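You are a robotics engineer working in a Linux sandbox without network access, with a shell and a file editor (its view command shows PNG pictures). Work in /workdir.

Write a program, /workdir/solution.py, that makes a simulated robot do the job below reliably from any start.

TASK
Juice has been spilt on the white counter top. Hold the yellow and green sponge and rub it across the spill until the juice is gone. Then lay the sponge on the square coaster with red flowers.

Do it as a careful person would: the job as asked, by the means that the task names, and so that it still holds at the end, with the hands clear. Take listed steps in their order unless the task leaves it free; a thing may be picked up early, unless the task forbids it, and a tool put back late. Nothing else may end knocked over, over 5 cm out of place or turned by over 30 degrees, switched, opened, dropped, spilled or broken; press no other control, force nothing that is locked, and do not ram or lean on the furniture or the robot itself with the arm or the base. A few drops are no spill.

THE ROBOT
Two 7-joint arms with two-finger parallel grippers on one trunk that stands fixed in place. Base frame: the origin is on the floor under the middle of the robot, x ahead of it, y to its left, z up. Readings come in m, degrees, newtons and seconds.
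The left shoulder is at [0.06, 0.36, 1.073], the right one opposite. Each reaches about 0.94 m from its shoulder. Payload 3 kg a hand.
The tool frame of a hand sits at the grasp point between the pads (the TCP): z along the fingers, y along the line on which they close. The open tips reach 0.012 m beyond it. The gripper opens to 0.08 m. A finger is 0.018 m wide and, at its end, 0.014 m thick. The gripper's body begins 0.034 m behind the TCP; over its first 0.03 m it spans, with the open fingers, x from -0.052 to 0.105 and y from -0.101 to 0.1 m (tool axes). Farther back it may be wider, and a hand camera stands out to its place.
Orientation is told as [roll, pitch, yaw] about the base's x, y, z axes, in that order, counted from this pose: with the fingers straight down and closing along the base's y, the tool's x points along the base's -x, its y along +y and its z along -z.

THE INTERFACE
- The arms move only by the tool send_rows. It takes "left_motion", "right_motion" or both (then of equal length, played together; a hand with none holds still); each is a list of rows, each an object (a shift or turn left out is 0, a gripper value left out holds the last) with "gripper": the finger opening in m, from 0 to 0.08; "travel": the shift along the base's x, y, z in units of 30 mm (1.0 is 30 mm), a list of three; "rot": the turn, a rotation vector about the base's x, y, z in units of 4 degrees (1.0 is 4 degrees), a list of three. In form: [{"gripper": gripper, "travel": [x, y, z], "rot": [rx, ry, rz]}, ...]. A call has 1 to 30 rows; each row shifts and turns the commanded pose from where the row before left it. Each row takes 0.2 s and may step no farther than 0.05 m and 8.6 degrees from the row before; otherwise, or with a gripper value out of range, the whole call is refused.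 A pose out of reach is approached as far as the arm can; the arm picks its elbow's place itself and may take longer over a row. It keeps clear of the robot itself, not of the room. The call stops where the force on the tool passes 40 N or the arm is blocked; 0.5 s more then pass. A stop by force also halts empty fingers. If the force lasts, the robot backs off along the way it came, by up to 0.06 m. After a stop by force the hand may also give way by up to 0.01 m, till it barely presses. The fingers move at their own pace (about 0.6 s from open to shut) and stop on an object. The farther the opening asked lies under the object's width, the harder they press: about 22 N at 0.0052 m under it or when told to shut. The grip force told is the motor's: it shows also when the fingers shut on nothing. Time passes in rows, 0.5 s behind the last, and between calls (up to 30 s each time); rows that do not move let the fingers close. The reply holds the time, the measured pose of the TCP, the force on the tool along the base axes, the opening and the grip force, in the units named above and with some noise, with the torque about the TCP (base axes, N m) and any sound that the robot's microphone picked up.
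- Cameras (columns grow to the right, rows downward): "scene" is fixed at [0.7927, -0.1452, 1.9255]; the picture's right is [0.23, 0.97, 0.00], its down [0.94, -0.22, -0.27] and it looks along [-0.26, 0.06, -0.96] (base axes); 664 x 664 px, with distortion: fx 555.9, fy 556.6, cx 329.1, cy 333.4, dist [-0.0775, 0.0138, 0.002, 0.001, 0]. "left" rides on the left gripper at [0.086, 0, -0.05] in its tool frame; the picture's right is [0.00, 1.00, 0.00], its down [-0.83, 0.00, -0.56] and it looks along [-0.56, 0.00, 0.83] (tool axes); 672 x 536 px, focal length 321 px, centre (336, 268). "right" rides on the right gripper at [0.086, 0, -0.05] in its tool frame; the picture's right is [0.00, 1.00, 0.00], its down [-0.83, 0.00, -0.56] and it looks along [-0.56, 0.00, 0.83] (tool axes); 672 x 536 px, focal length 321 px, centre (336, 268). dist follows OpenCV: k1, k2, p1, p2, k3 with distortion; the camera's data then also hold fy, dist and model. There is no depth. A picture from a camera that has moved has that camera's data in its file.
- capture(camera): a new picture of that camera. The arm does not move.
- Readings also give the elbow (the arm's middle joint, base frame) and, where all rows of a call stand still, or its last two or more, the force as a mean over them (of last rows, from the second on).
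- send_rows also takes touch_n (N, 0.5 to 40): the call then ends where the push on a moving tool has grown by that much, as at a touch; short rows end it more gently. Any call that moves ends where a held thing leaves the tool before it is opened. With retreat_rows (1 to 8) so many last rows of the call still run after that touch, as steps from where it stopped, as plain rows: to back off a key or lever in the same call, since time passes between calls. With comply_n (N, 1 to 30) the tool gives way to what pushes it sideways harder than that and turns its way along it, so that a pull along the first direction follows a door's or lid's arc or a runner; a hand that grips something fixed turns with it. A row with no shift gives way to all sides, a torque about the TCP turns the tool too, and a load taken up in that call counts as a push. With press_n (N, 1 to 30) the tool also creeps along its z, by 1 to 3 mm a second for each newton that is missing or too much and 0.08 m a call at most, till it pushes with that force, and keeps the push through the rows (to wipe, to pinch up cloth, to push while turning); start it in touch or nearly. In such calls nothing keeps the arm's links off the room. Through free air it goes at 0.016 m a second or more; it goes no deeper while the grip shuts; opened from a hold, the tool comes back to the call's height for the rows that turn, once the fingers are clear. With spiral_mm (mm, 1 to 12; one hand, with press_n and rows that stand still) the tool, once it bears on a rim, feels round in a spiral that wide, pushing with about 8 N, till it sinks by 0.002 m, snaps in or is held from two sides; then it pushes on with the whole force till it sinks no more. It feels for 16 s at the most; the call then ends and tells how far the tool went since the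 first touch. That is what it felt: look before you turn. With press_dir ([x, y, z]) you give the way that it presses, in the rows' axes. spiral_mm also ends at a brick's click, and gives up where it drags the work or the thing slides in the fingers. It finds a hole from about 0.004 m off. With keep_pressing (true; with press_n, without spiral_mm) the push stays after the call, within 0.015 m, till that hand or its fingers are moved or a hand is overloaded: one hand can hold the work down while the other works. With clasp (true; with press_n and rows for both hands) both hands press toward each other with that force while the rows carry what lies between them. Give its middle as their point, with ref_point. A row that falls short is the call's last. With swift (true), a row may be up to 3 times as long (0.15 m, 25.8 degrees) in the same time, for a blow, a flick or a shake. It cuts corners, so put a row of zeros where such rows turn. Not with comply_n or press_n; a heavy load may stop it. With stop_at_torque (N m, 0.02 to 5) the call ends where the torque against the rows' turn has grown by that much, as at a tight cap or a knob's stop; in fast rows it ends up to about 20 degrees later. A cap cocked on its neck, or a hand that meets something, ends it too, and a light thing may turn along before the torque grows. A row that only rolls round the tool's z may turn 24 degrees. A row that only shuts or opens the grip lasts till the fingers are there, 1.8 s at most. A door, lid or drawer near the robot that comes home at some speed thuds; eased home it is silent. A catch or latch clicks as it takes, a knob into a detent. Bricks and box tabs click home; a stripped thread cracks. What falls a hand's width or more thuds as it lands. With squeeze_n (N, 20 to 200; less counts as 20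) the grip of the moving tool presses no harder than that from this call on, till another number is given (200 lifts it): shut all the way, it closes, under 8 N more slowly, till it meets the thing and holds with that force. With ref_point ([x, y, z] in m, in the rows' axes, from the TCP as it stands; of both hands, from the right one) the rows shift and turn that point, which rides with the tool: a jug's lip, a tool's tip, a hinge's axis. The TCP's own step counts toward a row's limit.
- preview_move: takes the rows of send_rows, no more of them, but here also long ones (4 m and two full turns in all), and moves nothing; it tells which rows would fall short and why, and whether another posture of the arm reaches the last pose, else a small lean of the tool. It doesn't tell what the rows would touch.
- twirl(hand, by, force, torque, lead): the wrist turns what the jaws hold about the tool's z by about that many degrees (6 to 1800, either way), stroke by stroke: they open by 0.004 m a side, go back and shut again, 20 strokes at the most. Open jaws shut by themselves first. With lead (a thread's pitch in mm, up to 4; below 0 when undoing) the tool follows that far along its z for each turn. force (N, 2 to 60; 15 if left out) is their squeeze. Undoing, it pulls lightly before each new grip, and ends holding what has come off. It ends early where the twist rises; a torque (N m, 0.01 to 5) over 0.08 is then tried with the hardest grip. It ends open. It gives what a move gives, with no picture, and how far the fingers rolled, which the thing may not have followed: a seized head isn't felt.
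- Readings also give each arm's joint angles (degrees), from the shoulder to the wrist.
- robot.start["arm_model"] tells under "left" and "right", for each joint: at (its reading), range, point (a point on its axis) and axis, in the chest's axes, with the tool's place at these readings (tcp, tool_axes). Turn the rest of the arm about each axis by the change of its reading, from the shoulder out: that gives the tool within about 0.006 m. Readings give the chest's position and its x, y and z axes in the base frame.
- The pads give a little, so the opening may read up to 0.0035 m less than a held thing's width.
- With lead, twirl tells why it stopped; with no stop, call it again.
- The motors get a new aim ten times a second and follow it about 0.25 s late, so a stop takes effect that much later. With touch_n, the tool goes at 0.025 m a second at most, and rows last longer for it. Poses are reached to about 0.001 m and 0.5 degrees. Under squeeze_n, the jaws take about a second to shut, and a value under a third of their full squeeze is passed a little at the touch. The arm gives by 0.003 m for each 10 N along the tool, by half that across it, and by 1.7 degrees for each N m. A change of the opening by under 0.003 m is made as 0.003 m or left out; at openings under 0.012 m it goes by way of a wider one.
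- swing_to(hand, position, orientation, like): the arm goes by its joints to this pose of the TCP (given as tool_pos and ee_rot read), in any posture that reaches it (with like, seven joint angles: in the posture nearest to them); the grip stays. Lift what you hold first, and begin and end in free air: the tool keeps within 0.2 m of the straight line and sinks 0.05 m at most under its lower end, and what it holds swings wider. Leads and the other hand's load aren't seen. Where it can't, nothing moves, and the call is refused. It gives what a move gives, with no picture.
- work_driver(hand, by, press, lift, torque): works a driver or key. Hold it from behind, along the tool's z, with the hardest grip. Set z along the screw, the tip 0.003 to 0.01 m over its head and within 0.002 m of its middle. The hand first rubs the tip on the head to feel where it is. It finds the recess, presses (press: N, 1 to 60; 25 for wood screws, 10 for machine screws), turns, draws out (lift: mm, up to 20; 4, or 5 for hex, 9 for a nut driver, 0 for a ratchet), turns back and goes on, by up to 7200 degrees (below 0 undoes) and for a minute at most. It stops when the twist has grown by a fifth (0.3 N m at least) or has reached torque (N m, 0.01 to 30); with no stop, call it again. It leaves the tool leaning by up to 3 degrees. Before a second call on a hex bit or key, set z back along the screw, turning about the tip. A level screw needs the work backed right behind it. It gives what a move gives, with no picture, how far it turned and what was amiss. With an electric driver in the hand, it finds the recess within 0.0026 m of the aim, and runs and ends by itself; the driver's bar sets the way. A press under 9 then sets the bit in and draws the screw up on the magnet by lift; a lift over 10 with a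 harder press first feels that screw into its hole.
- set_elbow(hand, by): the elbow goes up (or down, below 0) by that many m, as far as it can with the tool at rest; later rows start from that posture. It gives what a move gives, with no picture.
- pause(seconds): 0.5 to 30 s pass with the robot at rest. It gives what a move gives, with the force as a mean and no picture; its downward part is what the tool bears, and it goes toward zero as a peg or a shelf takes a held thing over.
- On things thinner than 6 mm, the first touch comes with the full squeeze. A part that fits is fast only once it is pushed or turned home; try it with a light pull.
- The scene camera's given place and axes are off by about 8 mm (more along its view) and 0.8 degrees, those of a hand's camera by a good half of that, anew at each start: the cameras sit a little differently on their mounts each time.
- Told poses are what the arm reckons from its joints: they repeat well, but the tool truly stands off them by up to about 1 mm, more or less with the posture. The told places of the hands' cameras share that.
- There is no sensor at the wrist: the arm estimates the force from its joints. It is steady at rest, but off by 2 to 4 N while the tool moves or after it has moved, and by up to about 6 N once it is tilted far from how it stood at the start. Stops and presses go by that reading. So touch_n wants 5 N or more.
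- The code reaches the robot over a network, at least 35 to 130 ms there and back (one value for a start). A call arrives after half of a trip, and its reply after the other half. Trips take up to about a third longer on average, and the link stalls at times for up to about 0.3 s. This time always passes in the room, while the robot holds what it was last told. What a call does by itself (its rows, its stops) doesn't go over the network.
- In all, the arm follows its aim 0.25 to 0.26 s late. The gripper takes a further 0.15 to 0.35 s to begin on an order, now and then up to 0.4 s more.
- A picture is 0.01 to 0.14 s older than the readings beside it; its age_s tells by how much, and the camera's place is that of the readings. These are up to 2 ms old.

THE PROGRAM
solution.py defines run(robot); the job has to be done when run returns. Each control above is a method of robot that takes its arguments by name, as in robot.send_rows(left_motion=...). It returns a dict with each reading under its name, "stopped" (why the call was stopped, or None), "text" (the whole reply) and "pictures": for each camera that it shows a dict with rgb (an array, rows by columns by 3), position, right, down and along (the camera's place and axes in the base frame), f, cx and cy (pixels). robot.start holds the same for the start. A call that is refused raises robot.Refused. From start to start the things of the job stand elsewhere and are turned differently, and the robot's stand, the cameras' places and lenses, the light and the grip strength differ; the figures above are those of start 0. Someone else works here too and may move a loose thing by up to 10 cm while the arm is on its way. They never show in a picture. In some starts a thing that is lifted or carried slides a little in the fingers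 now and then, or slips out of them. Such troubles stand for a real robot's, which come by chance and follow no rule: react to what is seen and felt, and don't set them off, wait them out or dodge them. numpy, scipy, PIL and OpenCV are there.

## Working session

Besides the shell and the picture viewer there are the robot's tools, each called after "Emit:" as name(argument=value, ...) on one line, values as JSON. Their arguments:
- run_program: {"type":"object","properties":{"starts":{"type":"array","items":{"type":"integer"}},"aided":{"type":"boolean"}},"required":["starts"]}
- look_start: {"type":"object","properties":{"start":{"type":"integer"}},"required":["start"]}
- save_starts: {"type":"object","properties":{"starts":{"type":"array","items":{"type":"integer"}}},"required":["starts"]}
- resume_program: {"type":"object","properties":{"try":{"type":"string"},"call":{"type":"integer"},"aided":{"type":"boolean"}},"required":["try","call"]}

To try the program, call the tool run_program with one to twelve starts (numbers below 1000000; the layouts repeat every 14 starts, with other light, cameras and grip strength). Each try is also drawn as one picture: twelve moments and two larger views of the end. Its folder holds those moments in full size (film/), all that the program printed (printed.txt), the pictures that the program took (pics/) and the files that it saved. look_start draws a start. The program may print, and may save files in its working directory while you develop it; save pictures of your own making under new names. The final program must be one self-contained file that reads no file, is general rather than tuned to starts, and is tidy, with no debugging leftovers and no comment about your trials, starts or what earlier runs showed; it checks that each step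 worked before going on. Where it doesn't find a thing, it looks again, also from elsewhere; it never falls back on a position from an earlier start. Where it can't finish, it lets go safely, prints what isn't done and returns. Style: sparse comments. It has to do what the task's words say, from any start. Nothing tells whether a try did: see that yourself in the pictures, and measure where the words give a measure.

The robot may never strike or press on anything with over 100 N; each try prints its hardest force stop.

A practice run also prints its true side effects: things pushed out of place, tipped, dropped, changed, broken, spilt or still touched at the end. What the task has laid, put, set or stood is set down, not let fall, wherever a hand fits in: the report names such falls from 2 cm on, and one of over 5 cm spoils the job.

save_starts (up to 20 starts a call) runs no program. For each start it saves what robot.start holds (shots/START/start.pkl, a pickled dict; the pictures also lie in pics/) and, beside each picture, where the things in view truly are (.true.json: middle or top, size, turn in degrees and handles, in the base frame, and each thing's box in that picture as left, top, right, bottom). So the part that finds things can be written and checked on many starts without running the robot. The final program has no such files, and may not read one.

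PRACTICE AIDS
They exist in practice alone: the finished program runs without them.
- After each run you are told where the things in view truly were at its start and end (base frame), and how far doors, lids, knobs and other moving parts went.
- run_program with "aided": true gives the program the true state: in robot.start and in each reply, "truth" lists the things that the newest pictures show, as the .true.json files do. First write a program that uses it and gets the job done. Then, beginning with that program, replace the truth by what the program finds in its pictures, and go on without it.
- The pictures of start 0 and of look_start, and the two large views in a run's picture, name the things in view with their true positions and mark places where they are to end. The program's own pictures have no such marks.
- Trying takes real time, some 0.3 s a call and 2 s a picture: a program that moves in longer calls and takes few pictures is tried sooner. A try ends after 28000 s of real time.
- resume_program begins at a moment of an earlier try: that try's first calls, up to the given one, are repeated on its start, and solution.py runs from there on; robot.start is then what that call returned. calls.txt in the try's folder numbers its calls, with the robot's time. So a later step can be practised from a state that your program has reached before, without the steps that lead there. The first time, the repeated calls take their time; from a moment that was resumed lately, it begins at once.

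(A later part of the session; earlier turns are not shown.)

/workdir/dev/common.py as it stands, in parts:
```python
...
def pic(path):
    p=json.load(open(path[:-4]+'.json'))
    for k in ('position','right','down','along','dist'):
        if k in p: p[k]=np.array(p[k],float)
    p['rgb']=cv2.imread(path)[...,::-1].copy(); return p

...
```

Emit:
run_program(starts=[1413,1412,1411,1406,1404,1400,1401])

```text
start 1413: the program ran to its end; ended at 116 s after 90 calls; force stops 0; side effects: none; picture: runs/017_start1413/film.png
truly, at the start (base frame, m): sponge middle [0.88, -0.242, 0.926]; floral coaster middle [0.879, 0.08, 0.912], turned 11.0 degrees; tape end middle [0.66, 0.277, 1.016], its own corners [[0.697, 0.265, 1.032], [0.636, 0.31, 1.003], [0.621, 0.29, 1.003], [0.683, 0.245, 1.032]], 100% lying open; tape hub middle [0.709, 0.24, 0.989], turned 54.0 degrees; tape roll middle [0.709, 0.24, 0.988], turned 54.0 degrees; gumball machine lid middle [0.759, 0.369, 1.107], turned -123.0 degrees; gumball middle [0.728, 0.351, 1.021], turned -45.0 degrees; gumball middle [0.738, 0.34, 1.022], turned -45.0 degrees; tape dispenser middle [0.704, 0.244, 0.961], turned -36.0 degrees; gumball middle [0.751, 0.333, 1.021], turned -45.0 degrees; gumball middle [0.727, 0.371, 1.02], turned -45.0 degrees; gumball middle [0.722, 0.384, 1.026], turned -45.0 degrees; gumball middle [0.738, 0.372, 1.029], turned -45.0 degrees; gumball middle [0.767, 0.328, 1.028], turned -45.0 degrees; gumball middle [0.734, 0.361, 1.011], turned -45.0 degrees; gumball middle [0.743, 0.349, 1.011], turned -45.0 degrees
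truly, at the end (base frame, m): sponge middle [0.874, 0.074, 0.931]; floral coaster middle [0.879, 0.08, 0.912], turned 11.0 degrees
truly, parts that move: top left unit drawer slides from 0 (shut) to 475 (open) mm: 0 at the start, 0 to 0 on the way, 0 at the end; tear bar turns from 0 (shut) to 35 (open) degrees: -0.4 at the start, -0.4 to -0.4 on the way, -0.4 at the end
Done.

start 1412: the program ran to its end; ended at 79 s after 66 calls; force stops 0; side effects: none; picture: runs/017_start1412/film.png
truly, at the start (base frame, m): sponge middle [0.926, -0.339, 0.926]; floral coaster middle [0.605, 0.145, 0.912], turned 22.0 degrees; tape end middle [0.66, 0.277, 1.016], its own corners [[0.697, 0.265, 1.032], [0.636, 0.31, 1.003], [0.621, 0.29, 1.003], [0.682, 0.245, 1.032]], 100% lying open; tape hub middle [0.709, 0.241, 0.989], turned 54.0 degrees; tape roll middle [0.709, 0.241, 0.988], turned 54.0 degrees; tape dispenser middle [0.704, 0.245, 0.961], turned -36.0 degrees; gumball middle [0.738, 0.34, 1.022], turned -45.0 degrees; gumball middle [0.751, 0.334, 1.021], turned -45.0 degrees; gumball middle [0.767, 0.329, 1.028], turned -45.0 degrees; gumball machine lid middle [0.759, 0.369, 1.107], turned -123.0 degrees; gumball middle [0.728, 0.351, 1.021], turned -45.0 degrees; gumball middle [0.766, 0.344, 1.031], turned -45.0 degrees; gumball middle [0.743, 0.35, 1.011], turned -45.0 degrees; gumball middle [0.757, 0.344, 1.011], turned -45.0 degrees; gumball middle [0.769, 0.339, 1.017], turned -45.0 degrees; gumball middle [0.781, 0.336, 1.027], turned -45.0 degrees
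truly, at the end (base frame, m): sponge middle [0.605, 0.142, 0.931]; floral coaster middle [0.605, 0.145, 0.912], turned 22.0 degrees
truly, parts that move: top left unit drawer slides from 0 (shut) to 475 (open) mm: 0 at the start, 0 to 0 on the way, 0 at the end; tear bar turns from 0 (shut) to 35 (open) degrees: -0.4 at the start, -0.4 to -0.4 on the way, -0.4 at the end; second left unit drawer slides from 0 (shut) to 475 (open) mm: 0 at the start, 0 to 0 on the way, 0 at the end
Done.

start 1411: the program ran to its end; ended at 87 s after 68 calls; force stops 0; side effects: none; picture: runs/017_start1411/film.png
truly, at the start (base frame, m): sponge middle [0.902, -0.303, 0.926]; floral coaster middle [0.503, 0.071, 0.912], turned -85.0 degrees; tape end middle [0.589, 0.277, 1.016], its own corners [[0.627, 0.265, 1.032], [0.566, 0.31, 1.003], [0.551, 0.29, 1.003], [0.612, 0.245, 1.032]], 100% lying open; tape hub middle [0.639, 0.24, 0.989], turned 54.0 degrees; tape roll middle [0.639, 0.24, 0.988], turned 54.0 degrees; tape dispenser middle [0.633, 0.244, 0.961], turned -36.0 degrees; gumball middle [0.667, 0.34, 1.022], turned -45.0 degrees; gumball middle [0.657, 0.351, 1.021], turned -45.0 degrees; gumball middle [0.681, 0.333, 1.021], turned -45.0 degrees; gumball middle [0.697, 0.328, 1.028], turned -45.0 degrees; gumball machine lid middle [0.688, 0.369, 1.107], turned -123.0 degrees; gumball middle [0.672, 0.349, 1.011], turned -45.0 degrees; gumball middle [0.695, 0.344, 1.031], turned -45.0 degrees; gumball middle [0.663, 0.361, 1.011], turned -45.0 degrees; gumball middle [0.656, 0.371, 1.02], turned -45.0 degrees; gumball middle [0.699, 0.338, 1.017], turned -45.0 degrees
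truly, at the end (base frame, m): sponge middle [0.507, 0.066, 0.931]; floral coaster middle [0.503, 0.071, 0.912], turned -85.0 degrees; gumball machine lid middle [0.688, 0.369, 1.107], turned -123.0 degrees; tape end middle [0.589, 0.277, 1.016], its own corners [[0.627, 0.265, 1.032], [0.566, 0.31, 1.003], [0.551, 0.29, 1.003], [0.612, 0.245, 1.032]], 100% lying open; gumball middle [0.652, 0.384, 1.026], turned -45.0 degrees; gumball middle [0.661, 0.396, 1.025], turned -45.0 degrees; gumball middle [0.656, 0.371, 1.02], turned -45.0 degrees
truly, parts that move: top left unit drawer slides from 0 (shut) to 475 (open) mm: 0 at the start, 0 to 0 on the way, 0 at the end; tear bar turns from 0 (shut) to 35 (open) degrees: -0.4 at the start, -0.4 to -0.4 on the way, -0.4 at the end; second left unit drawer slides from 0 (shut) to 475 (open) mm: 0 at the start, 0 to 0 on the way, 0 at the end
Done.

start 1406: the program ran to its end; ended at 79 s after 66 calls; force stops 0; side effects: none; picture: runs/017_start1406/film.png
truly, at the start (base frame, m): sponge middle [0.953, -0.254, 0.926]; floral coaster middle [0.533, 0.152, 0.912], turned -166.0 degrees; tape end middle [0.66, 0.348, 1.016], its own corners [[0.697, 0.336, 1.032], [0.636, 0.381, 1.003], [0.621, 0.361, 1.003], [0.682, 0.316, 1.032]], 100% lying open; tape hub middle [0.709, 0.311, 0.989], turned 54.0 degrees; tape roll middle [0.709, 0.311, 0.988], turned 54.0 degrees; gumball machine lid middle [0.759, 0.44, 1.107], turned -123.0 degrees; tape dispenser middle [0.704, 0.315, 0.961], turned -36.0 degrees; gumball middle [0.738, 0.411, 1.022], turned -45.0 degrees; gumball middle [0.728, 0.422, 1.021], turned -45.0 degrees; gumball middle [0.751, 0.404, 1.021], turned -45.0 degrees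; gumball middle [0.767, 0.399, 1.028], turned -45.0 degrees; gumball middle [0.766, 0.415, 1.031], turned -45.0 degrees; gumball middle [0.743, 0.42, 1.011], turned -45.0 degrees; gumball middle [0.727, 0.442, 1.02], turned -45.0 degrees; gumball middle [0.738, 0.443, 1.029], turned -45.0 degrees; gumball middle [0.734, 0.432, 1.011], turned -45.0 degrees
truly, at the end (base frame, m): sponge middle [0.532, 0.151, 0.931]; floral coaster middle [0.533, 0.152, 0.912], turned -166.0 degrees
truly, parts that move: top left unit drawer slides from 0 (shut) to 475 (open) mm: 0 at the start, 0 to 0 on the way, 0 at the end; tear bar turns from 0 (shut) to 35 (open) degrees: -0.4 at the start, -0.4 to -0.4 on the way, -0.4 at the end; second left unit drawer slides from 0 (shut) to 475 (open) mm: 0 at the start, 0 to 0 on the way, 0 at the end; gumball machine crank turns from 0 (shut) to 360 (open) degrees: -0 at the start, -0 to -0 on the way, -0 at the end
Done.

start 1404: the program ran to its end; ended at 75 s after 66 calls; force stops 0; side effects: none; picture: runs/017_start1404/film.png
truly, at the start (base frame, m): sponge middle [0.942, -0.206, 0.926]; floral coaster middle [0.537, 0.06, 0.912], turned -130.0 degrees; tape end middle [0.66, 0.348, 1.016], its own corners [[0.697, 0.336, 1.032], [0.636, 0.381, 1.003], [0.621, 0.361, 1.003], [0.682, 0.316, 1.032]], 100% lying open; tape hub middle [0.709, 0.311, 0.989], turned 54.0 degrees; tape roll middle [0.709, 0.311, 0.988], turned 54.0 degrees; tape dispenser middle [0.704, 0.315, 0.961], turned -36.0 degrees; gumball middle [0.738, 0.411, 1.022], turned -45.0 degrees; gumball middle [0.728, 0.422, 1.021], turned -45.0 degrees; gumball middle [0.751, 0.404, 1.021], turned -45.0 degrees; gumball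 middle [0.767, 0.399, 1.028], turned -45.0 degrees; gumball middle [0.743, 0.42, 1.011], turned -45.0 degrees; gumball machine lid middle [0.759, 0.44, 1.107], turned -123.0 degrees; gumball middle [0.734, 0.432, 1.011], turned -45.0 degrees; gumball middle [0.766, 0.415, 1.031], turned -45.0 degrees; gumball middle [0.727, 0.442, 1.02], turned -45.0 degrees; gumball middle [0.757, 0.414, 1.011], turned -45.0 degrees
truly, at the end (base frame, m): sponge middle [0.538, 0.055, 0.931]; floral coaster middle [0.537, 0.06, 0.912], turned -130.0 degrees
truly, parts that move: top left unit drawer slides from 0 (shut) to 475 (open) mm: 0 at the start, 0 to 0 on the way, 0 at the end; tear bar turns from 0 (shut) to 35 (open) degrees: -0.4 at the start, -0.4 to -0.4 on the way, -0.4 at the end
Done.

start 1400: the program ran to its end; ended at 76 s after 66 calls; force stops 0; side effects: none; picture: runs/017_start1400/film.png
truly, at the start (base frame, m): sponge middle [0.839, -0.343, 0.926]; floral coaster middle [0.46, 0.136, 0.912], turned 33.0 degrees; tape end middle [0.624, 0.383, 1.016], its own corners [[0.662, 0.371, 1.032], [0.601, 0.416, 1.003], [0.586, 0.396, 1.003], [0.647, 0.351, 1.032]], 100% lying open; tape hub middle [0.674, 0.347, 0.989], turned 54.0 degrees; tape roll middle [0.674, 0.347, 0.988], turned 54.0 degrees; gumball machine lid middle [0.724, 0.475, 1.107], turned -123.0 degrees; gumball middle [0.732, 0.435, 1.028], turned -45.0 degrees; gumball middle [0.702, 0.446, 1.022], turned -45.0 degrees; gumball middle [0.716, 0.44, 1.021], turned -45.0 degrees; tape dispenser middle [0.668, 0.351, 0.961], turned -36.0 degrees; gumball middle [0.693, 0.457, 1.021], turned -45.0 degrees; gumball middle [0.73, 0.45, 1.031], turned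 -45.0 degrees; gumball middle [0.746, 0.442, 1.027], turned -45.0 degrees; gumball middle [0.734, 0.445, 1.017], turned -45.0 degrees; gumball middle [0.708, 0.456, 1.011], turned -45.0 degrees; gumball middle [0.721, 0.45, 1.011], turned -45.0 degrees
truly, at the end (base frame, m): sponge middle [0.46, 0.138, 0.931]; floral coaster middle [0.46, 0.136, 0.912], turned 33.0 degrees; tape end middle [0.624, 0.383, 1.016], its own corners [[0.662, 0.371, 1.032], [0.601, 0.416, 1.003], [0.586, 0.396, 1.003], [0.647, 0.351, 1.032]], 100% lying open; gumball machine lid middle [0.724, 0.475, 1.107], turned -123.0 degrees
truly, parts that move: top left unit drawer slides from 0 (shut) to 475 (open) mm: 0 at the start, 0 to 0 on the way, 0 at the end; second left unit drawer slides from 0 (shut) to 475 (open) mm: 0 at the start, 0 to 0 on the way, 0 at the end; tear bar turns from 0 (shut) to 35 (open) degrees: -0.4 at the start, -0.4 to -0.4 on the way, -0.4 at the end; first stirring spring turns from 0 (shut) to 100 (open) degrees: -0 at the start, -0 to -0 on the way, -0 at the end
Done.

start 1401: the program ran to its end; ended at 83 s after 66 calls; force stops 0; side effects: none; picture: runs/017_start1401/film.png
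truly, at the start (base frame, m): sponge middle [0.89, -0.304, 0.926]; floral coaster middle [0.501, 0.086, 0.912], turned -69.0 degrees; tape end middle [0.624, 0.312, 1.016], its own corners [[0.662, 0.3, 1.032], [0.601, 0.345, 1.003], [0.586, 0.325, 1.003], [0.647, 0.28, 1.032]], 100% lying open; tape hub middle [0.674, 0.276, 0.989], turned 54.0 degrees; tape roll middle [0.674, 0.276, 0.988], turned 54.0 degrees; gumball machine lid middle [0.724, 0.404, 1.107], turned -123.0 degrees; gumball middle [0.702, 0.375, 1.022], turned -45.0 degrees; gumball middle [0.693, 0.387, 1.021], turned -45.0 degrees; gumball middle [0.716, 0.369, 1.021], turned -45.0 degrees; gumball middle [0.732, 0.364, 1.028], turned -45.0 degrees; gumball middle [0.73, 0.379, 1.031], turned -45.0 degrees; tape dispenser middle [0.668, 0.28, 0.961], turned -36.0 degrees; gumball middle [0.703, 0.408, 1.029], turned -45.0 degrees; gumball middle [0.691, 0.407, 1.02], turned -45.0 degrees; gumball middle [0.708, 0.385, 1.011], turned -45.0 degrees; gumball middle [0.687, 0.42, 1.026], turned -45.0 degrees
truly, at the end (base frame, m): sponge middle [0.502, 0.089, 0.931]; floral coaster middle [0.501, 0.086, 0.912], turned -69.0 degrees; gumball machine lid middle [0.724, 0.404, 1.107], turned -123.0 degrees; tape end middle [0.624, 0.312, 1.016], its own corners [[0.662, 0.3, 1.032], [0.601, 0.345, 1.003], [0.586, 0.325, 1.003], [0.647, 0.28, 1.032]], 100% lying open
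truly, parts that move: top left unit drawer slides from 0 (shut) to 475 (open) mm: 0 at the start, 0 to 0 on the way, 0 at the end; tear bar turns from 0 (shut) to 35 (open) degrees: -0.4 at the start, -0.4 to -0.4 on the way, -0.4 at the end; second left unit drawer slides from 0 (shut) to 475 (open) mm: 0 at the start, 0 to 0 on the way, 0 at the end
Done.
```

View /workdir/runs/017_start1413/film.png

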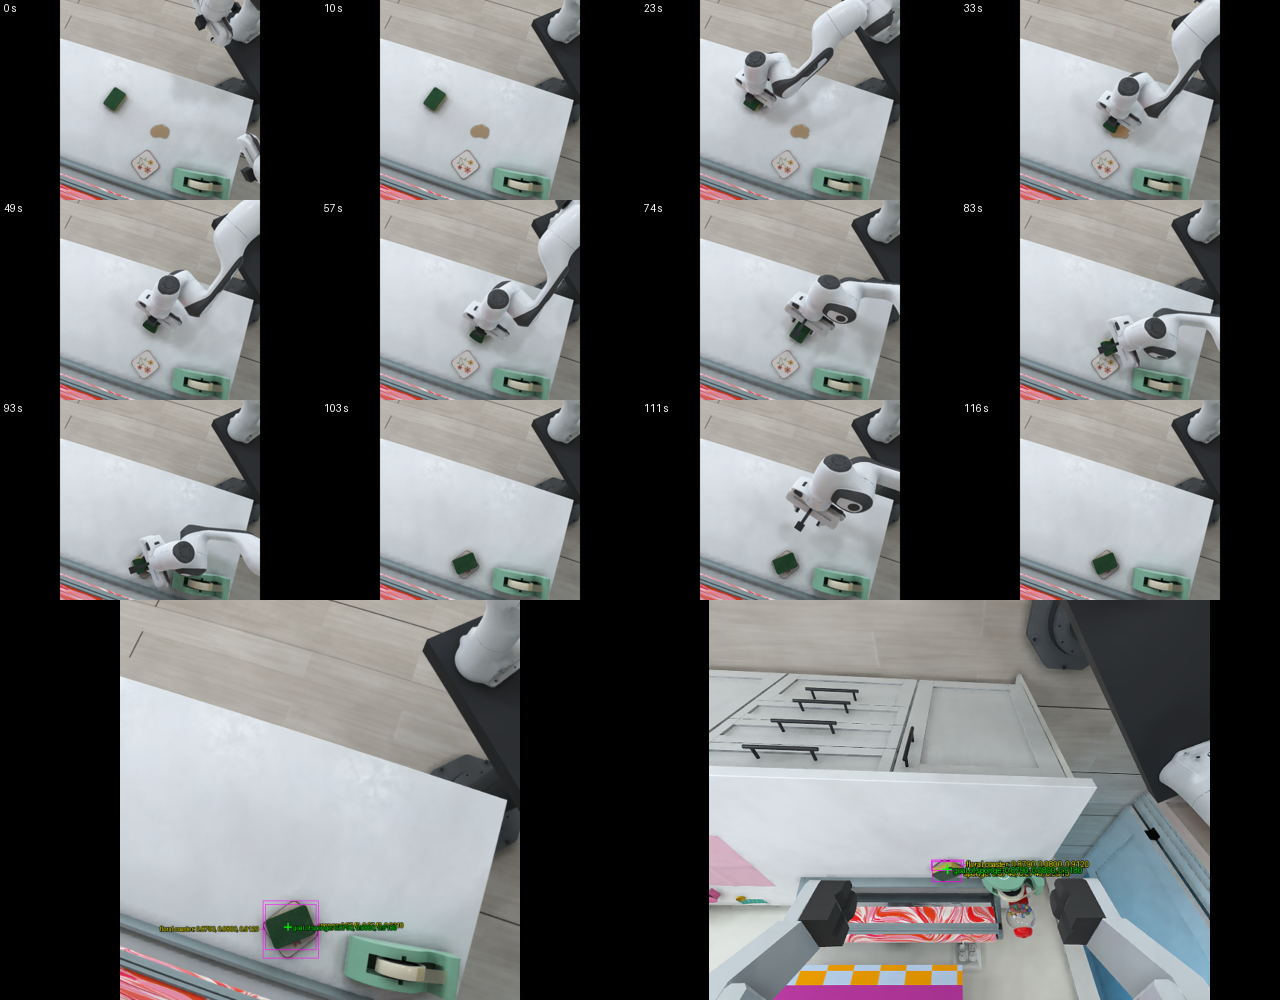

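```bash
cd /workdir; cat dev/mont.py; ls runs/017_start1413 runs/017_start1413/pics runs/017_start1413/film; cat runs/017_start1413/calls.txt | cut -c1-150 | head -100
```

```text
import sys,cv2,numpy as np,os
cols=int(sys.argv[1]); w=int(sys.argv[2]); fs=sys.argv[3:]
ims=[]
for f in fs:
    im=cv2.imread(f); h=int(w*536/672); s=min(w/im.shape[1],h/im.shape[0]); im=cv2.resize(im,None,fx=s,fy=s,interpolation=cv2.INTER_AREA)
    o=np.zeros((h,w,3),np.uint8); o[:min(h,im.shape[0]),:min(w,im.shape[1])]=im[:h,:w]
    cv2.putText(o,os.path.basename(f)[:-4],(5,18),0,0.6,(0,0,255),2); ims.append(o)
while len(ims)%cols: ims.append(ims[0]*0)
cv2.imwrite('/tmp/m.png',np.vstack([np.hstack(ims[k:k+cols]) for k in range(0,len(ims),cols)]))
runs/017_start1413:
calls.txt
film
film.png
pics
printed.txt
solution.py

runs/017_start1413/film:
00_0s.png
01_10s.png
02_23s.png
03_33s.png
04_49s.png
05_57s.png
06_74s.png
07_83s.png
08_93s.png
09_103s.png
10_111s.png
11_116s.png

runs/017_start1413/pics:
000_left.json
000_left.png
000_right.json
000_right.png
000_scene.json
000_scene.png
003_scene.json
003_scene.png
004_right.json
004_right.png
005_left.json
005_left.png
006_scene.json
006_scene.png
007_right.json
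007_right.png
008_left.json
008_left.png
012_right.json
012_right.png
015_right.json
015_right.png
020_right.json
020_right.png
022_right.json
022_right.png
023_scene.json
023_scene.png
024_right.json
024_right.png
025_left.json
025_left.png
028_right.json
028_right.png
039_right.json
039_right.png
042_right.json
042_right.png
043_scene.json
043_scene.png
044_right.json
044_right.png
045_left.json
045_left.png
048_right.json
048_right.png
054_scene.json
054_scene.png
055_right.json
055_right.png
056_left.json
056_left.png
061_left.json
061_left.png
065_left.json
065_left.png
070_left.json
070_left.png
072_left.json
072_left.png
075_left.json
075_left.png
076_scene.json
076_scene.png
077_right.json
077_right.png
078_left.json
078_left.png
081_left.json
081_left.png
082_scene.json
082_scene.png
083_right.json
083_right.png
084_left.json
084_left.png
091_scene.json
091_scene.png
094_scene.json
094_scene.png
095_right.json
095_right.png
096_left.json
096_left.png
100_left.json
100_left.png
101_scene.json
101_scene.png
1 2.5 s send_rows
2 5.0 s send_rows
3 5.1 s capture
4 5.3 s capture
5 5.5 s capture
6 10.2 s capture
7 10.4 s capture
8 10.6 s capture
9 11.9 s preview_move
10 16.2 s send_rows
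11 16.4 s capture
12 17.5 s preview_move
13 19.4 s send_rows
14 19.6 s capture
15 21.1 s send_rows
16 23.1 s send_rows
17 25.1 s send_rows
18 25.2 s capture
19 26.4 s send_rows
20 26.6 s capture
21 27.7 s capture
22 27.9 s capture
23 28.1 s capture
24 29.8 s preview_move
25 31.8 s send_rows
26 31.9 s capture
27 33.2 s send_rows
28 34.4 s send_rows
29 35.6 s send_rows
30 36.8 s send_rows
31 43.5 s send_rows
32 48.1 s send_rows
33 49.3 s send_rows
34 49.5 s capture
35 49.7 s preview_move
36 51.3 s send_rows
37 51.4 s capture
38 51.6 s capture
39 51.8 s capture
40 52.0 s capture
41 54.5 s preview_move
42 56.3 s send_rows
43 56.4 s capture
44 57.5 s send_rows
45 58.9 s send_rows
46 60.7 s send_rows
47 62.3 s send_rows
48 62.4 s capture
49 62.6 s capture
50 62.8 s capture
51 68.2 s send_rows
52 68.3 s preview_move
53 72.4 s send_rows
54 72.5 s capture
55 72.7 s preview_move
56 73.9 s send_rows
57 74.0 s capture
58 75.1 s send_rows
59 77.1 s send_rows
60 78.9 s send_rows
61 79.0 s capture
62 80.3 s send_rows
63 80.4 s capture
64 80.6 s preview_move
65 82.2 s send_rows
66 82.3 s capture
67 82.5 s capture
68 82.7 s capture
69 82.8 s capture
70 85.3 s preview_move
71 86.6 s send_rows
72 86.7 s capture
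73 86.9 s capture
74 87.1 s capture
75 87.2 s capture
76 90.8 s send_rows
77 91.8 s send_rows
78 93.2 s send_rows
79 95.0 s send_rows
80 96.4 s send_rows
81 96.5 s capture
82 103.3 s send_rows
83 103.5 s capture
84 103.7 s capture
85 103.8 s capture
86 106.2 s preview_move
87 110.6 s send_rows
88 110.7 s capture
89 110.9 s capture
90 116.0 s send_rows
```

Emit:
run_program(starts=[2802,2803,2805,2807,2808,2809,2810])

```text
start 2802: the program ran to its end; ended at 78 s after 68 calls; force stops 0; side effects: none; picture: runs/018_start2802/film.png
truly, at the start (base frame, m): sponge middle [0.743, -0.183, 0.926]; floral coaster middle [0.487, 0.1, 0.912], turned 37.0 degrees; tape end middle [0.624, 0.312, 1.016], its own corners [[0.662, 0.3, 1.032], [0.601, 0.345, 1.003], [0.586, 0.325, 1.003], [0.647, 0.28, 1.032]], 100% lying open; tape hub middle [0.674, 0.276, 0.989], turned 54.0 degrees; tape roll middle [0.674, 0.276, 0.988], turned 54.0 degrees; gumball machine lid middle [0.724, 0.404, 1.107], turned -123.0 degrees; gumball middle [0.702, 0.375, 1.022], turned -45.0 degrees; gumball middle [0.693, 0.386, 1.021], turned -45.0 degrees; gumball middle [0.716, 0.369, 1.021], turned -45.0 degrees; gumball middle [0.732, 0.364, 1.028], turned -45.0 degrees; tape dispenser middle [0.668, 0.28, 0.961], turned -36.0 degrees; gumball middle [0.73, 0.379, 1.031], turned -45.0 degrees; gumball middle [0.703, 0.408, 1.029], turned -45.0 degrees; gumball middle [0.708, 0.385, 1.011], turned -45.0 degrees; gumball middle [0.692, 0.407, 1.02], turned -45.0 degrees; gumball middle [0.698, 0.396, 1.011], turned -45.0 degrees
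truly, at the end (base frame, m): sponge middle [0.489, 0.101, 0.931]; floral coaster middle [0.487, 0.1, 0.912], turned 37.0 degrees; gumball machine lid middle [0.724, 0.404, 1.107], turned -123.0 degrees; tape end middle [0.624, 0.312, 1.016], its own corners [[0.662, 0.3, 1.032], [0.601, 0.345, 1.003], [0.586, 0.325, 1.003], [0.647, 0.28, 1.032]], 100% lying open
truly, parts that move: tear bar turns from 0 (shut) to 35 (open) degrees: -0.5 at the start, -0.5 to -0.5 on the way, -0.5 at the end; top left unit drawer slides from 0 (shut) to 475 (open) mm: 0 at the start, 0 to 0 on the way, 0 at the end
Done.

start 2803: the program ran to its end; ended at 81 s after 69 calls; force stops 0; side effects: none; picture: runs/018_start2803/film.png
truly, at the start (base frame, m): sponge middle [0.592, -0.119, 0.926]; floral coaster middle [0.378, 0.1, 0.912], turned -40.0 degrees; gumball machine lid middle [0.688, 0.44, 1.107], turned -123.0 degrees; tape end middle [0.589, 0.348, 1.016], its own corners [[0.626, 0.336, 1.032], [0.565, 0.381, 1.003], [0.551, 0.361, 1.003], [0.612, 0.316, 1.032]], 100% lying open; tape hub middle [0.638, 0.311, 0.989], turned 54.0 degrees; tape roll middle [0.638, 0.311, 0.988], turned 54.0 degrees; gumball middle [0.697, 0.399, 1.028], turned -45.0 degrees; gumball middle [0.681, 0.404, 1.021], turned -45.0 degrees; gumball middle [0.667, 0.411, 1.022], turned -45.0 degrees; gumball middle [0.695, 0.415, 1.031], turned -45.0 degrees; gumball middle [0.71, 0.407, 1.027], turned -45.0 degrees; gumball middle [0.657, 0.422, 1.021], turned -45.0 degrees; gumball middle [0.699, 0.409, 1.017], turned -45.0 degrees; gumball middle [0.706, 0.424, 1.03], turned -45.0 degrees; gumball middle [0.695, 0.434, 1.033], turned -45.0 degrees;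 first stirring spring middle [0.687, 0.426, 1.024], turned to -0.0 degrees (shut 0.0, open 100.0)
truly, at the end (base frame, m): sponge middle [0.379, 0.104, 0.931]; floral coaster middle [0.378, 0.1, 0.912], turned -40.0 degrees; gumball machine lid middle [0.688, 0.44, 1.107], turned -123.0 degrees; tape end middle [0.589, 0.348, 1.016], its own corners [[0.626, 0.336, 1.032], [0.565, 0.381, 1.003], [0.551, 0.361, 1.003], [0.612, 0.316, 1.032]], 100% lying open; gumball middle [0.652, 0.455, 1.026], turned -45.0 degrees; gumball middle [0.66, 0.467, 1.025], turned -45.0 degrees; gumball middle [0.656, 0.442, 1.02], turned -45.0 degrees; gumball middle [0.657, 0.422, 1.021], turned -45.0 degrees; gumball middle [0.671, 0.463, 1.035], turned -45.0 degrees; gumball middle [0.667, 0.443, 1.029], turned -45.0 degrees; gumball middle [0.674, 0.478, 1.03], turned -45.0 degrees
truly, parts that move: first stirring spring turns from 0 (shut) to 100 (open) degrees: -0 at the start, -0 to -0 on the way, -0 at the end; left cupboard door turns from 0 (shut) to 108 (open) degrees: 0 at the start, 0 to 0 on the way, 0 at the end; tear bar turns from 0 (shut) to 35 (open) degrees: -0.5 at the start, -0.5 to -0.5 on the way, -0.5 at the end
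Done.

start 2805: the program ran to its end; ended at 72 s after 60 calls; force stops 0; side effects: none; picture: runs/018_start2805/film.png
truly, at the start (base frame, m): sponge middle [0.8, -0.106, 0.926]; floral coaster middle [0.493, -0.022, 0.912], turned 17.0 degrees; tape end middle [0.589, 0.348, 1.016], its own corners [[0.626, 0.336, 1.032], [0.565, 0.381, 1.003], [0.551, 0.361, 1.003], [0.612, 0.316, 1.032]], 100% lying open; tape hub middle [0.638, 0.311, 0.989], turned 54.0 degrees; tape roll middle [0.638, 0.311, 0.988], turned 54.0 degrees; tape dispenser middle [0.633, 0.315, 0.961], turned -36.0 degrees; gumball middle [0.667, 0.411, 1.022], turned -45.0 degrees; gumball middle [0.681, 0.404, 1.021], turned -45.0 degrees; gumball middle [0.697, 0.399, 1.028], turned -45.0 degrees; gumball middle [0.657, 0.422, 1.021], turned -45.0 degrees; gumball middle [0.695, 0.415, 1.031], turned -45.0 degrees; gumball middle [0.672, 0.42, 1.011], turned -45.0 degrees; gumball middle [0.686, 0.414, 1.011], turned -45.0 degrees; gumball middle [0.699, 0.409, 1.017], turned -45.0 degrees; gumball middle [0.71, 0.407, 1.027], turned -45.0 degrees; gumball middle [0.663, 0.432, 1.011], turned -45.0 degrees
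truly, at the end (base frame, m): sponge middle [0.493, -0.02, 0.931]; floral coaster middle [0.493, -0.022, 0.912], turned 17.0 degrees; gumball machine lid middle [0.688, 0.44, 1.107], turned -123.0 degrees; tape end middle [0.589, 0.348, 1.016], its own corners [[0.626, 0.336, 1.032], [0.565, 0.381, 1.003], [0.551, 0.361, 1.003], [0.612, 0.316, 1.032]], 100% lying open; gumball middle [0.652, 0.455, 1.026], turned -45.0 degrees; gumball middle [0.66, 0.467, 1.025], turned -45.0 degrees; gumball middle [0.656, 0.442, 1.02], turned -45.0 degrees; gumball middle [0.657, 0.422, 1.021], turned -45.0 degrees; gumball middle [0.671, 0.463, 1.035], turned -45.0 degrees; gumball middle [0.667, 0.443, 1.029], turned -45.0 degrees; gumball middle [0.674, 0.478, 1.03], turned -45.0 degrees
truly, parts that move: tear bar turns from 0 (shut) to 35 (open) degrees: -0.4 at the start, -0.4 to -0.4 on the way, -0.4 at the end; top left unit drawer slides from 0 (shut) to 475 (open) mm: 0 at the start, 0 to 0 on the way, 0 at the end
Done.

start 2807: the program ran to its end; ended at 87 s after 67 calls; force stops 0; side effects: none; picture: runs/018_start2807/film.png
truly, at the start (base frame, m): sponge middle [0.699, -0.255, 0.926]; floral coaster middle [0.43, 0.042, 0.912], turned 17.0 degrees; tape end middle [0.66, 0.277, 1.016], its own corners [[0.697, 0.265, 1.032], [0.636, 0.31, 1.003], [0.621, 0.29, 1.003], [0.683, 0.245, 1.032]], 100% lying open; tape hub middle [0.709, 0.24, 0.989], turned 54.0 degrees; tape roll middle [0.709, 0.24, 0.988], turned 54.0 degrees; tape dispenser middle [0.704, 0.244, 0.961], turned -36.0 degrees; gumball middle [0.738, 0.34, 1.022], turned -45.0 degrees; gumball middle [0.728, 0.351, 1.021], turned -45.0 degrees; gumball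 middle [0.751, 0.333, 1.021], turned -45.0 degrees; gumball middle [0.727, 0.371, 1.02], turned -45.0 degrees; gumball middle [0.743, 0.349, 1.011], turned -45.0 degrees; gumball middle [0.734, 0.361, 1.011], turned -45.0 degrees; gumball middle [0.767, 0.328, 1.028], turned -45.0 degrees; gumball middle [0.722, 0.384, 1.026], turned -45.0 degrees; gumball machine lid middle [0.759, 0.369, 1.107], turned -123.0 degrees; gumball middle [0.738, 0.372, 1.029], turned -45.0 degrees
truly, at the end (base frame, m): sponge middle [0.43, 0.043, 0.931]; floral coaster middle [0.43, 0.043, 0.912], turned 17.0 degrees
truly, parts that move: top left unit drawer slides from 0 (shut) to 475 (open) mm: 0 at the start, 0 to 0 on the way, 0 at the end; tear bar turns from 0 (shut) to 35 (open) degrees: -0.5 at the start, -0.5 to -0.5 on the way, -0.5 at the end
Done.

start 2808: the program ran to its end; ended at 79 s after 66 calls; force stops 0; side effects: none; picture: runs/018_start2808/film.png
truly, at the start (base frame, m): sponge middle [0.767, -0.086, 0.926]; floral coaster middle [0.326, 0.094, 0.912], turned 168.0 degrees; tape hub middle [0.639, 0.311, 0.989], turned 54.0 degrees; tape roll middle [0.639, 0.311, 0.988], turned 54.0 degrees; tape end middle [0.589, 0.348, 1.016], its own corners [[0.627, 0.335, 1.032], [0.566, 0.38, 1.003], [0.551, 0.36, 1.003], [0.612, 0.315, 1.032]], 100% lying open; tape dispenser middle [0.633, 0.315, 0.961], turned -36.0 degrees; gumball middle [0.697, 0.399, 1.028], turned -45.0 degrees; gumball middle [0.681, 0.404, 1.021], turned -45.0 degrees; gumball middle [0.667, 0.41, 1.022], turned -45.0 degrees; gumball middle [0.695, 0.414, 1.031], turned -45.0 degrees; gumball middle [0.657, 0.422, 1.021], turned -45.0 degrees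; gumball machine lid middle [0.688, 0.439, 1.107], turned -123.0 degrees; gumball middle [0.71, 0.407, 1.027], turned -45.0 degrees; gumball middle [0.699, 0.409, 1.017], turned -45.0 degrees; gumball middle [0.686, 0.414, 1.011], turned -45.0 degrees; gumball middle [0.672, 0.42, 1.011], turned -45.0 degrees
truly, at the end (base frame, m): sponge middle [0.327, 0.098, 0.931]; floral coaster middle [0.326, 0.095, 0.912], turned 168.0 degrees; gumball machine lid middle [0.688, 0.439, 1.107], turned -123.0 degrees; tape end middle [0.589, 0.348, 1.016], its own corners [[0.627, 0.335, 1.032], [0.566, 0.38, 1.003], [0.551, 0.36, 1.003], [0.612, 0.315, 1.032]], 100% lying open; gumball middle [0.652, 0.455, 1.026], turned -45.0 degrees; gumball middle [0.661, 0.467, 1.025], turned -45.0 degrees; gumball middle [0.656, 0.442, 1.02], turned -45.0 degrees; gumball middle [0.657, 0.422, 1.021], turned -45.0 degrees; gumball middle [0.671, 0.463, 1.035], turned -45.0 degrees; gumball middle [0.668, 0.443, 1.029], turned -45.0 degrees; gumball middle [0.674, 0.477, 1.03], turned -45.0 degrees
truly, parts that move: tear bar turns from 0 (shut) to 35 (open) degrees: -0.4 at the start, -0.4 to -0.4 on the way, -0.4 at the end; top left unit drawer slides from 0 (shut) to 475 (open) mm: 0 at the start, 0 to 0 on the way, 0 at the end
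Done.

start 2809: the program ran to its end; ended at 81 s after 69 calls; force stops 0; side effects: none; picture: runs/018_start2809/film.png
truly, at the start (base frame, m): sponge middle [0.589, 0.022, 0.926]; floral coaster middle [0.452, 0.241, 0.912], turned 34.0 degrees; tape end middle [0.624, 0.383, 1.016], its own corners [[0.662, 0.371, 1.032], [0.601, 0.416, 1.003], [0.586, 0.396, 1.003], [0.647, 0.351, 1.032]], 100% lying open; tape hub middle [0.674, 0.346, 0.989], turned 54.0 degrees; tape roll middle [0.674, 0.346, 0.988], turned 54.0 degrees; tape dispenser middle [0.668, 0.35, 0.961], turned -36.0 degrees; gumball middle [0.693, 0.457, 1.021], turned -45.0 degrees; gumball middle [0.702, 0.446, 1.022], turned -45.0 degrees; gumball middle [0.692, 0.478, 1.02], turned -45.0 degrees; gumball middle [0.687, 0.49, 1.026], turned -45.0 degrees; gumball middle [0.716, 0.439, 1.021], turned -45.0 degrees; gumball middle [0.698, 0.467, 1.011], turned -45.0 degrees; gumball middle [0.708, 0.455, 1.011], turned -45.0 degrees; gumball middle [0.703, 0.478, 1.029], turned -45.0 degrees; gumball machine lid middle [0.724, 0.475, 1.107], turned -123.0 degrees; gumball middle [0.732, 0.434, 1.028], turned -45.0 degrees
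truly, at the end (base frame, m): sponge middle [0.455, 0.244, 0.931]; floral coaster middle [0.452, 0.241, 0.912], turned 34.0 degrees; tape end middle [0.624, 0.383, 1.016], its own corners [[0.662, 0.371, 1.032], [0.601, 0.416, 1.003], [0.586, 0.396, 1.003], [0.647, 0.351, 1.032]], 100% lying open; gumball machine lid middle [0.724, 0.475, 1.107], turned -123.0 degrees
truly, parts that move: left cupboard door turns from 0 (shut) to 108 (open) degrees: 0 at the start, 0 to 0 on the way, 0 at the end; tear bar turns from 0 (shut) to 35 (open) degrees: -0.4 at the start, -0.4 to -0.4 on the way, -0.4 at the end; gumball machine crank turns from 0 (shut) to 360 (open) degrees: -0 at the start, -0 to -0 on the way, -0 at the end
Done.

start 2810: the program ran to its end; ended at 73 s after 60 calls; force stops 0; side effects: none; picture: runs/018_start2810/film.png
truly, at the start (base frame, m): sponge middle [0.857, 0.023, 0.926]; floral coaster middle [0.517, 0.025, 0.912], turned 127.0 degrees; tape end middle [0.624, 0.312, 1.016], its own corners [[0.662, 0.3, 1.032], [0.601, 0.345, 1.003], [0.586, 0.325, 1.003], [0.647, 0.28, 1.032]], 100% lying open; tape hub middle [0.674, 0.276, 0.989], turned 54.0 degrees; tape roll middle [0.674, 0.276, 0.988], turned 54.0 degrees; tape dispenser middle [0.668, 0.28, 0.961], turned -36.0 degrees; gumball middle [0.693, 0.386, 1.021], turned -45.0 degrees; gumball middle [0.702, 0.375, 1.022], turned -45.0 degrees; gumball middle [0.716, 0.369, 1.021], turned -45.0 degrees; gumball machine lid middle [0.724, 0.404, 1.107], turned -123.0 degrees; gumball middle [0.692, 0.407, 1.02], turned -45.0 degrees; gumball middle [0.687, 0.419, 1.026], turned -45.0 degrees; gumball middle [0.698, 0.396, 1.011], turned -45.0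 degrees; gumball middle [0.708, 0.385, 1.011], turned -45.0 degrees; gumball middle [0.732, 0.364, 1.028], turned -45.0 degrees; gumball middle [0.73, 0.379, 1.031], turned -45.0 degrees
truly, at the end (base frame, m): sponge middle [0.517, 0.023, 0.931]; floral coaster middle [0.517, 0.025, 0.912], turned 127.0 degrees; gumball machine lid middle [0.724, 0.404, 1.107], turned -123.0 degrees; tape end middle [0.624, 0.312, 1.016], its own corners [[0.662, 0.3, 1.032], [0.601, 0.345, 1.003], [0.586, 0.325, 1.003], [0.647, 0.28, 1.032]], 100% lying open
truly, parts that move: tear bar turns from 0 (shut) to 35 (open) degrees: -0.4 at the start, -0.4 to -0.4 on the way, -0.4 at the end
Done.
```

```bash
cd /workdir; cat dev/t14.py; cat dev/common.py
```

```text
import sys,glob,re
from common import *
from p1 import *
ims=[]
for run in sys.argv[1:]:
    run=run.rstrip('/').split('/')[-1]
    txt=open(f'/workdir/runs/{run}/debug.txt').read()
    m=re.findall(r'(?:survey|  spill|top) \S+ \[\s*(\S+)\s+(\S+?)\s*\]',txt)[-1]; c=np.array(m,float)
    L=looks(run)
    for l in ([L[0]] if not ims else [])+[[l for l in L if l[0]!='scene'][-1]]:
        v=View(*l); pts=grid(c,0.085,0.00085,0.911)[::-1,::-1]
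        w,=v.sample(pts,v.red-v.blue); w=cv2.GaussianBlur(w,(0,0),1.5); w-=np.median(w)
        im=cv2.applyColorMap(np.clip(128+w/0.1*127,0,255).astype(np.uint8),cv2.COLORMAP_JET)
        cv2.putText(im,f"{run[4:]} {w[50:150,50:150].max():.3f}",(2,14),0,0.45,(0,0,0),1); ims.append(im)
ims+=[ims[0]*0]*(-len(ims)%6)
cv2.imwrite('/tmp/m.png',np.vstack([np.hstack(ims[i:i+6]) for i in range(0,len(ims),6)]))
import pickle, json, numpy as np, cv2
def load(i): return pickle.load(open(f'/workdir/shots/{i}/start.pkl','rb'))
def truth(i):
    seen={}
    for c in ['scene','left','right']:
        for t in json.load(open(f'/workdir/shots/{i}/pics/000_{c}.true.json'))['things']:
            seen.setdefault(t['name'],t)
    return seen
def project(p,P):
    d=np.asarray(P,float)-p['position']
    z=d@p['along']; x=(d@p['right'])/z; y=(d@p['down'])/z
    if 'dist' in p:
        k1,k2,p1,p2,k3=p['dist']; r2=x*x+y*y; g=1+k1*r2+k2*r2*r2+k3*r2**3
        x,y=x*g+2*p1*x*y+p2*(r2+2*x*x), y*g+p1*(r2+2*y*y)+2*p2*x*y
    return np.stack([p['f']*x+p['cx'],p.get('fy',p['f'])*y+p['cy']],-1)
def top(p,z=0.91,res=0.002,x0=0.1,x1=1.2,y0=-0.6,y1=0.6):
    xs=np.arange(x1,x0,-res); ys=np.arange(y1,y0,-res)
    X,Y=np.meshgrid(xs,ys,indexing='ij')
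    uv=project(p,np.stack([X,Y,np.full_like(X,z)],-1)).astype(np.float32)
    return cv2.remap(p['rgb'],uv[...,0],uv[...,1],cv2.INTER_LINEAR)
def pic(path):
    p=json.load(open(path[:-4]+'.json'))
    for k in ('position','right','down','along','dist'):
        if k in p: p[k]=np.array(p[k],float)
    p['rgb']=cv2.imread(path)[...,::-1].copy(); return p

def looks(run):
    """the pictures that the program took, as (camera, picture, readings, shift)"""
    import glob,os
    files=sorted((f for f in glob.glob(f'/workdir/runs/{run}/pics/*.png') if not os.path.basename(f).startswith('000')),key=lambda f:int(os.path.basename(f).split('_')[0]))
    out=[]
    with open(f'/workdir/runs/{run}/looks.pkl','rb') as f:
        for path in files:
            try: c,pos,r,sh=pickle.load(f)
            except EOFError: break
            if c not in os.path.basename(path): break
            p=pic(path); p['path']=path; p['position']=pos
            out.append((c,p,r,sh))
    return out
```

```bash
cd /workdir/dev; cat > t15.py <<'EOF'
"""before / after crops of the spill from the scene camera, plus an enhanced warmth map"""
import sys,glob,os,cv2,numpy as np
from common import *
tiles=[]
for run in sys.argv[1:]:
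    run=run.rstrip('/').split('/')[-1]
    fs=sorted(glob.glob(f'/workdir/runs/{run}/pics/*_scene.png'),key=lambda f:int(os.path.basename(f).split('_')[0]))
    a=pic(fs[1]); 
    fl=sorted(glob.glob(f'/workdir/runs/{run}/film/*.png'))
    A=cv2.imread(fl[1]).astype(np.float32)+2; B=cv2.imread(fl[-1]).astype(np.float32)+2; A0=cv2.imread(fl[0]).astype(np.float32)+2
    def warm(I):
        I=cv2.GaussianBlur(I,(0,0),1); return np.log(I[...,2]/I[...,0])
    best=None
    for S in (A,A0):
        d=warm(S)-warm(B); d-=np.median(d)
        r=np.log(S[...,2]/S[...,1]); 
        m=((d>0.2)&(r>0.05)&(r<0.35)&(S[...,1]>70)).astype(np.uint8); m=cv2.morphologyEx(m,cv2.MORPH_OPEN,np.ones((7,7),np.uint8))
        n,l,st,c=cv2.connectedComponentsWithStats(m)
        if n>1:
            i=1+np.argmax(st[1:,4]); best=(S,c[i],l==i); break
    S,c,mask=best; x,y=np.rint(c).astype(int); h=S.shape[0]//8
    crop=lambda I: cv2.resize(cv2.getRectSubPix(I,(2*h,2*h),(float(x),float(y))),(150,150),interpolation=cv2.INTER_AREA)
    w=warm(B); ring=(cv2.dilate(mask.astype(np.uint8),np.ones((31,31),np.uint8))>0)&~(cv2.dilate(mask.astype(np.uint8),np.ones((11,11),np.uint8))>0)
    w=cv2.GaussianBlur(w,(0,0),1.5); w-=np.median(w[ring])
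    J=cv2.applyColorMap(np.clip(128+crop(w.astype(np.float32))/0.1*127,0,255).astype(np.uint8),cv2.COLORMAP_JET)
    t=np.hstack([crop(S).clip(0,255).astype(np.uint8),crop(B).clip(0,255).astype(np.uint8),J])
    cv2.putText(t,f"{run[9:]}",(2,14),0,0.5,(0,0,255),1); cv2.putText(t,f"{w[mask].max():.3f}",(302,14),0,0.5,(0,0,0),1)
    print(run,'max warmth left on the spill',round(float(w[mask].max()),3),'before',round(float(np.median(warm(S)[mask])-np.median(warm(S)[ring])),3))
    tiles.append(t)
tiles+=[tiles[0]*0]*(-len(tiles)%3)
cv2.imwrite('/tmp/m.png',np.vstack([np.hstack(tiles[i:i+3]) for i in range(0,len(tiles),3)]))
EOF
python3 t15.py ../runs/017_* ../runs/018_*
```

```text
017_start1400 max warmth left on the spill 0.007 before 0.417
017_start1401 max warmth left on the spill 0.006 before 0.404
017_start1404 max warmth left on the spill 0.008 before 0.399
017_start1406 max warmth left on the spill 0.008 before 0.397
017_start1411 max warmth left on the spill 0.005 before 0.406
017_start1412 max warmth left on the spill 0.006 before 0.4
017_start1413 max warmth left on the spill 0.007 before 0.397
018_start2802 max warmth left on the spill 0.006 before 0.411
018_start2803 max warmth left on the spill 0.007 before 0.395
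018_start2805 max warmth left on the spill 0.008 before 0.413
018_start2807 max warmth left on the spill 0.006 before 0.409
018_start2808 max warmth left on the spill 0.008 before 0.421
018_start2809 max warmth left on the spill 0.008 before 0.399
018_start2810 max warmth left on the spill 0.008 before 0.39
```

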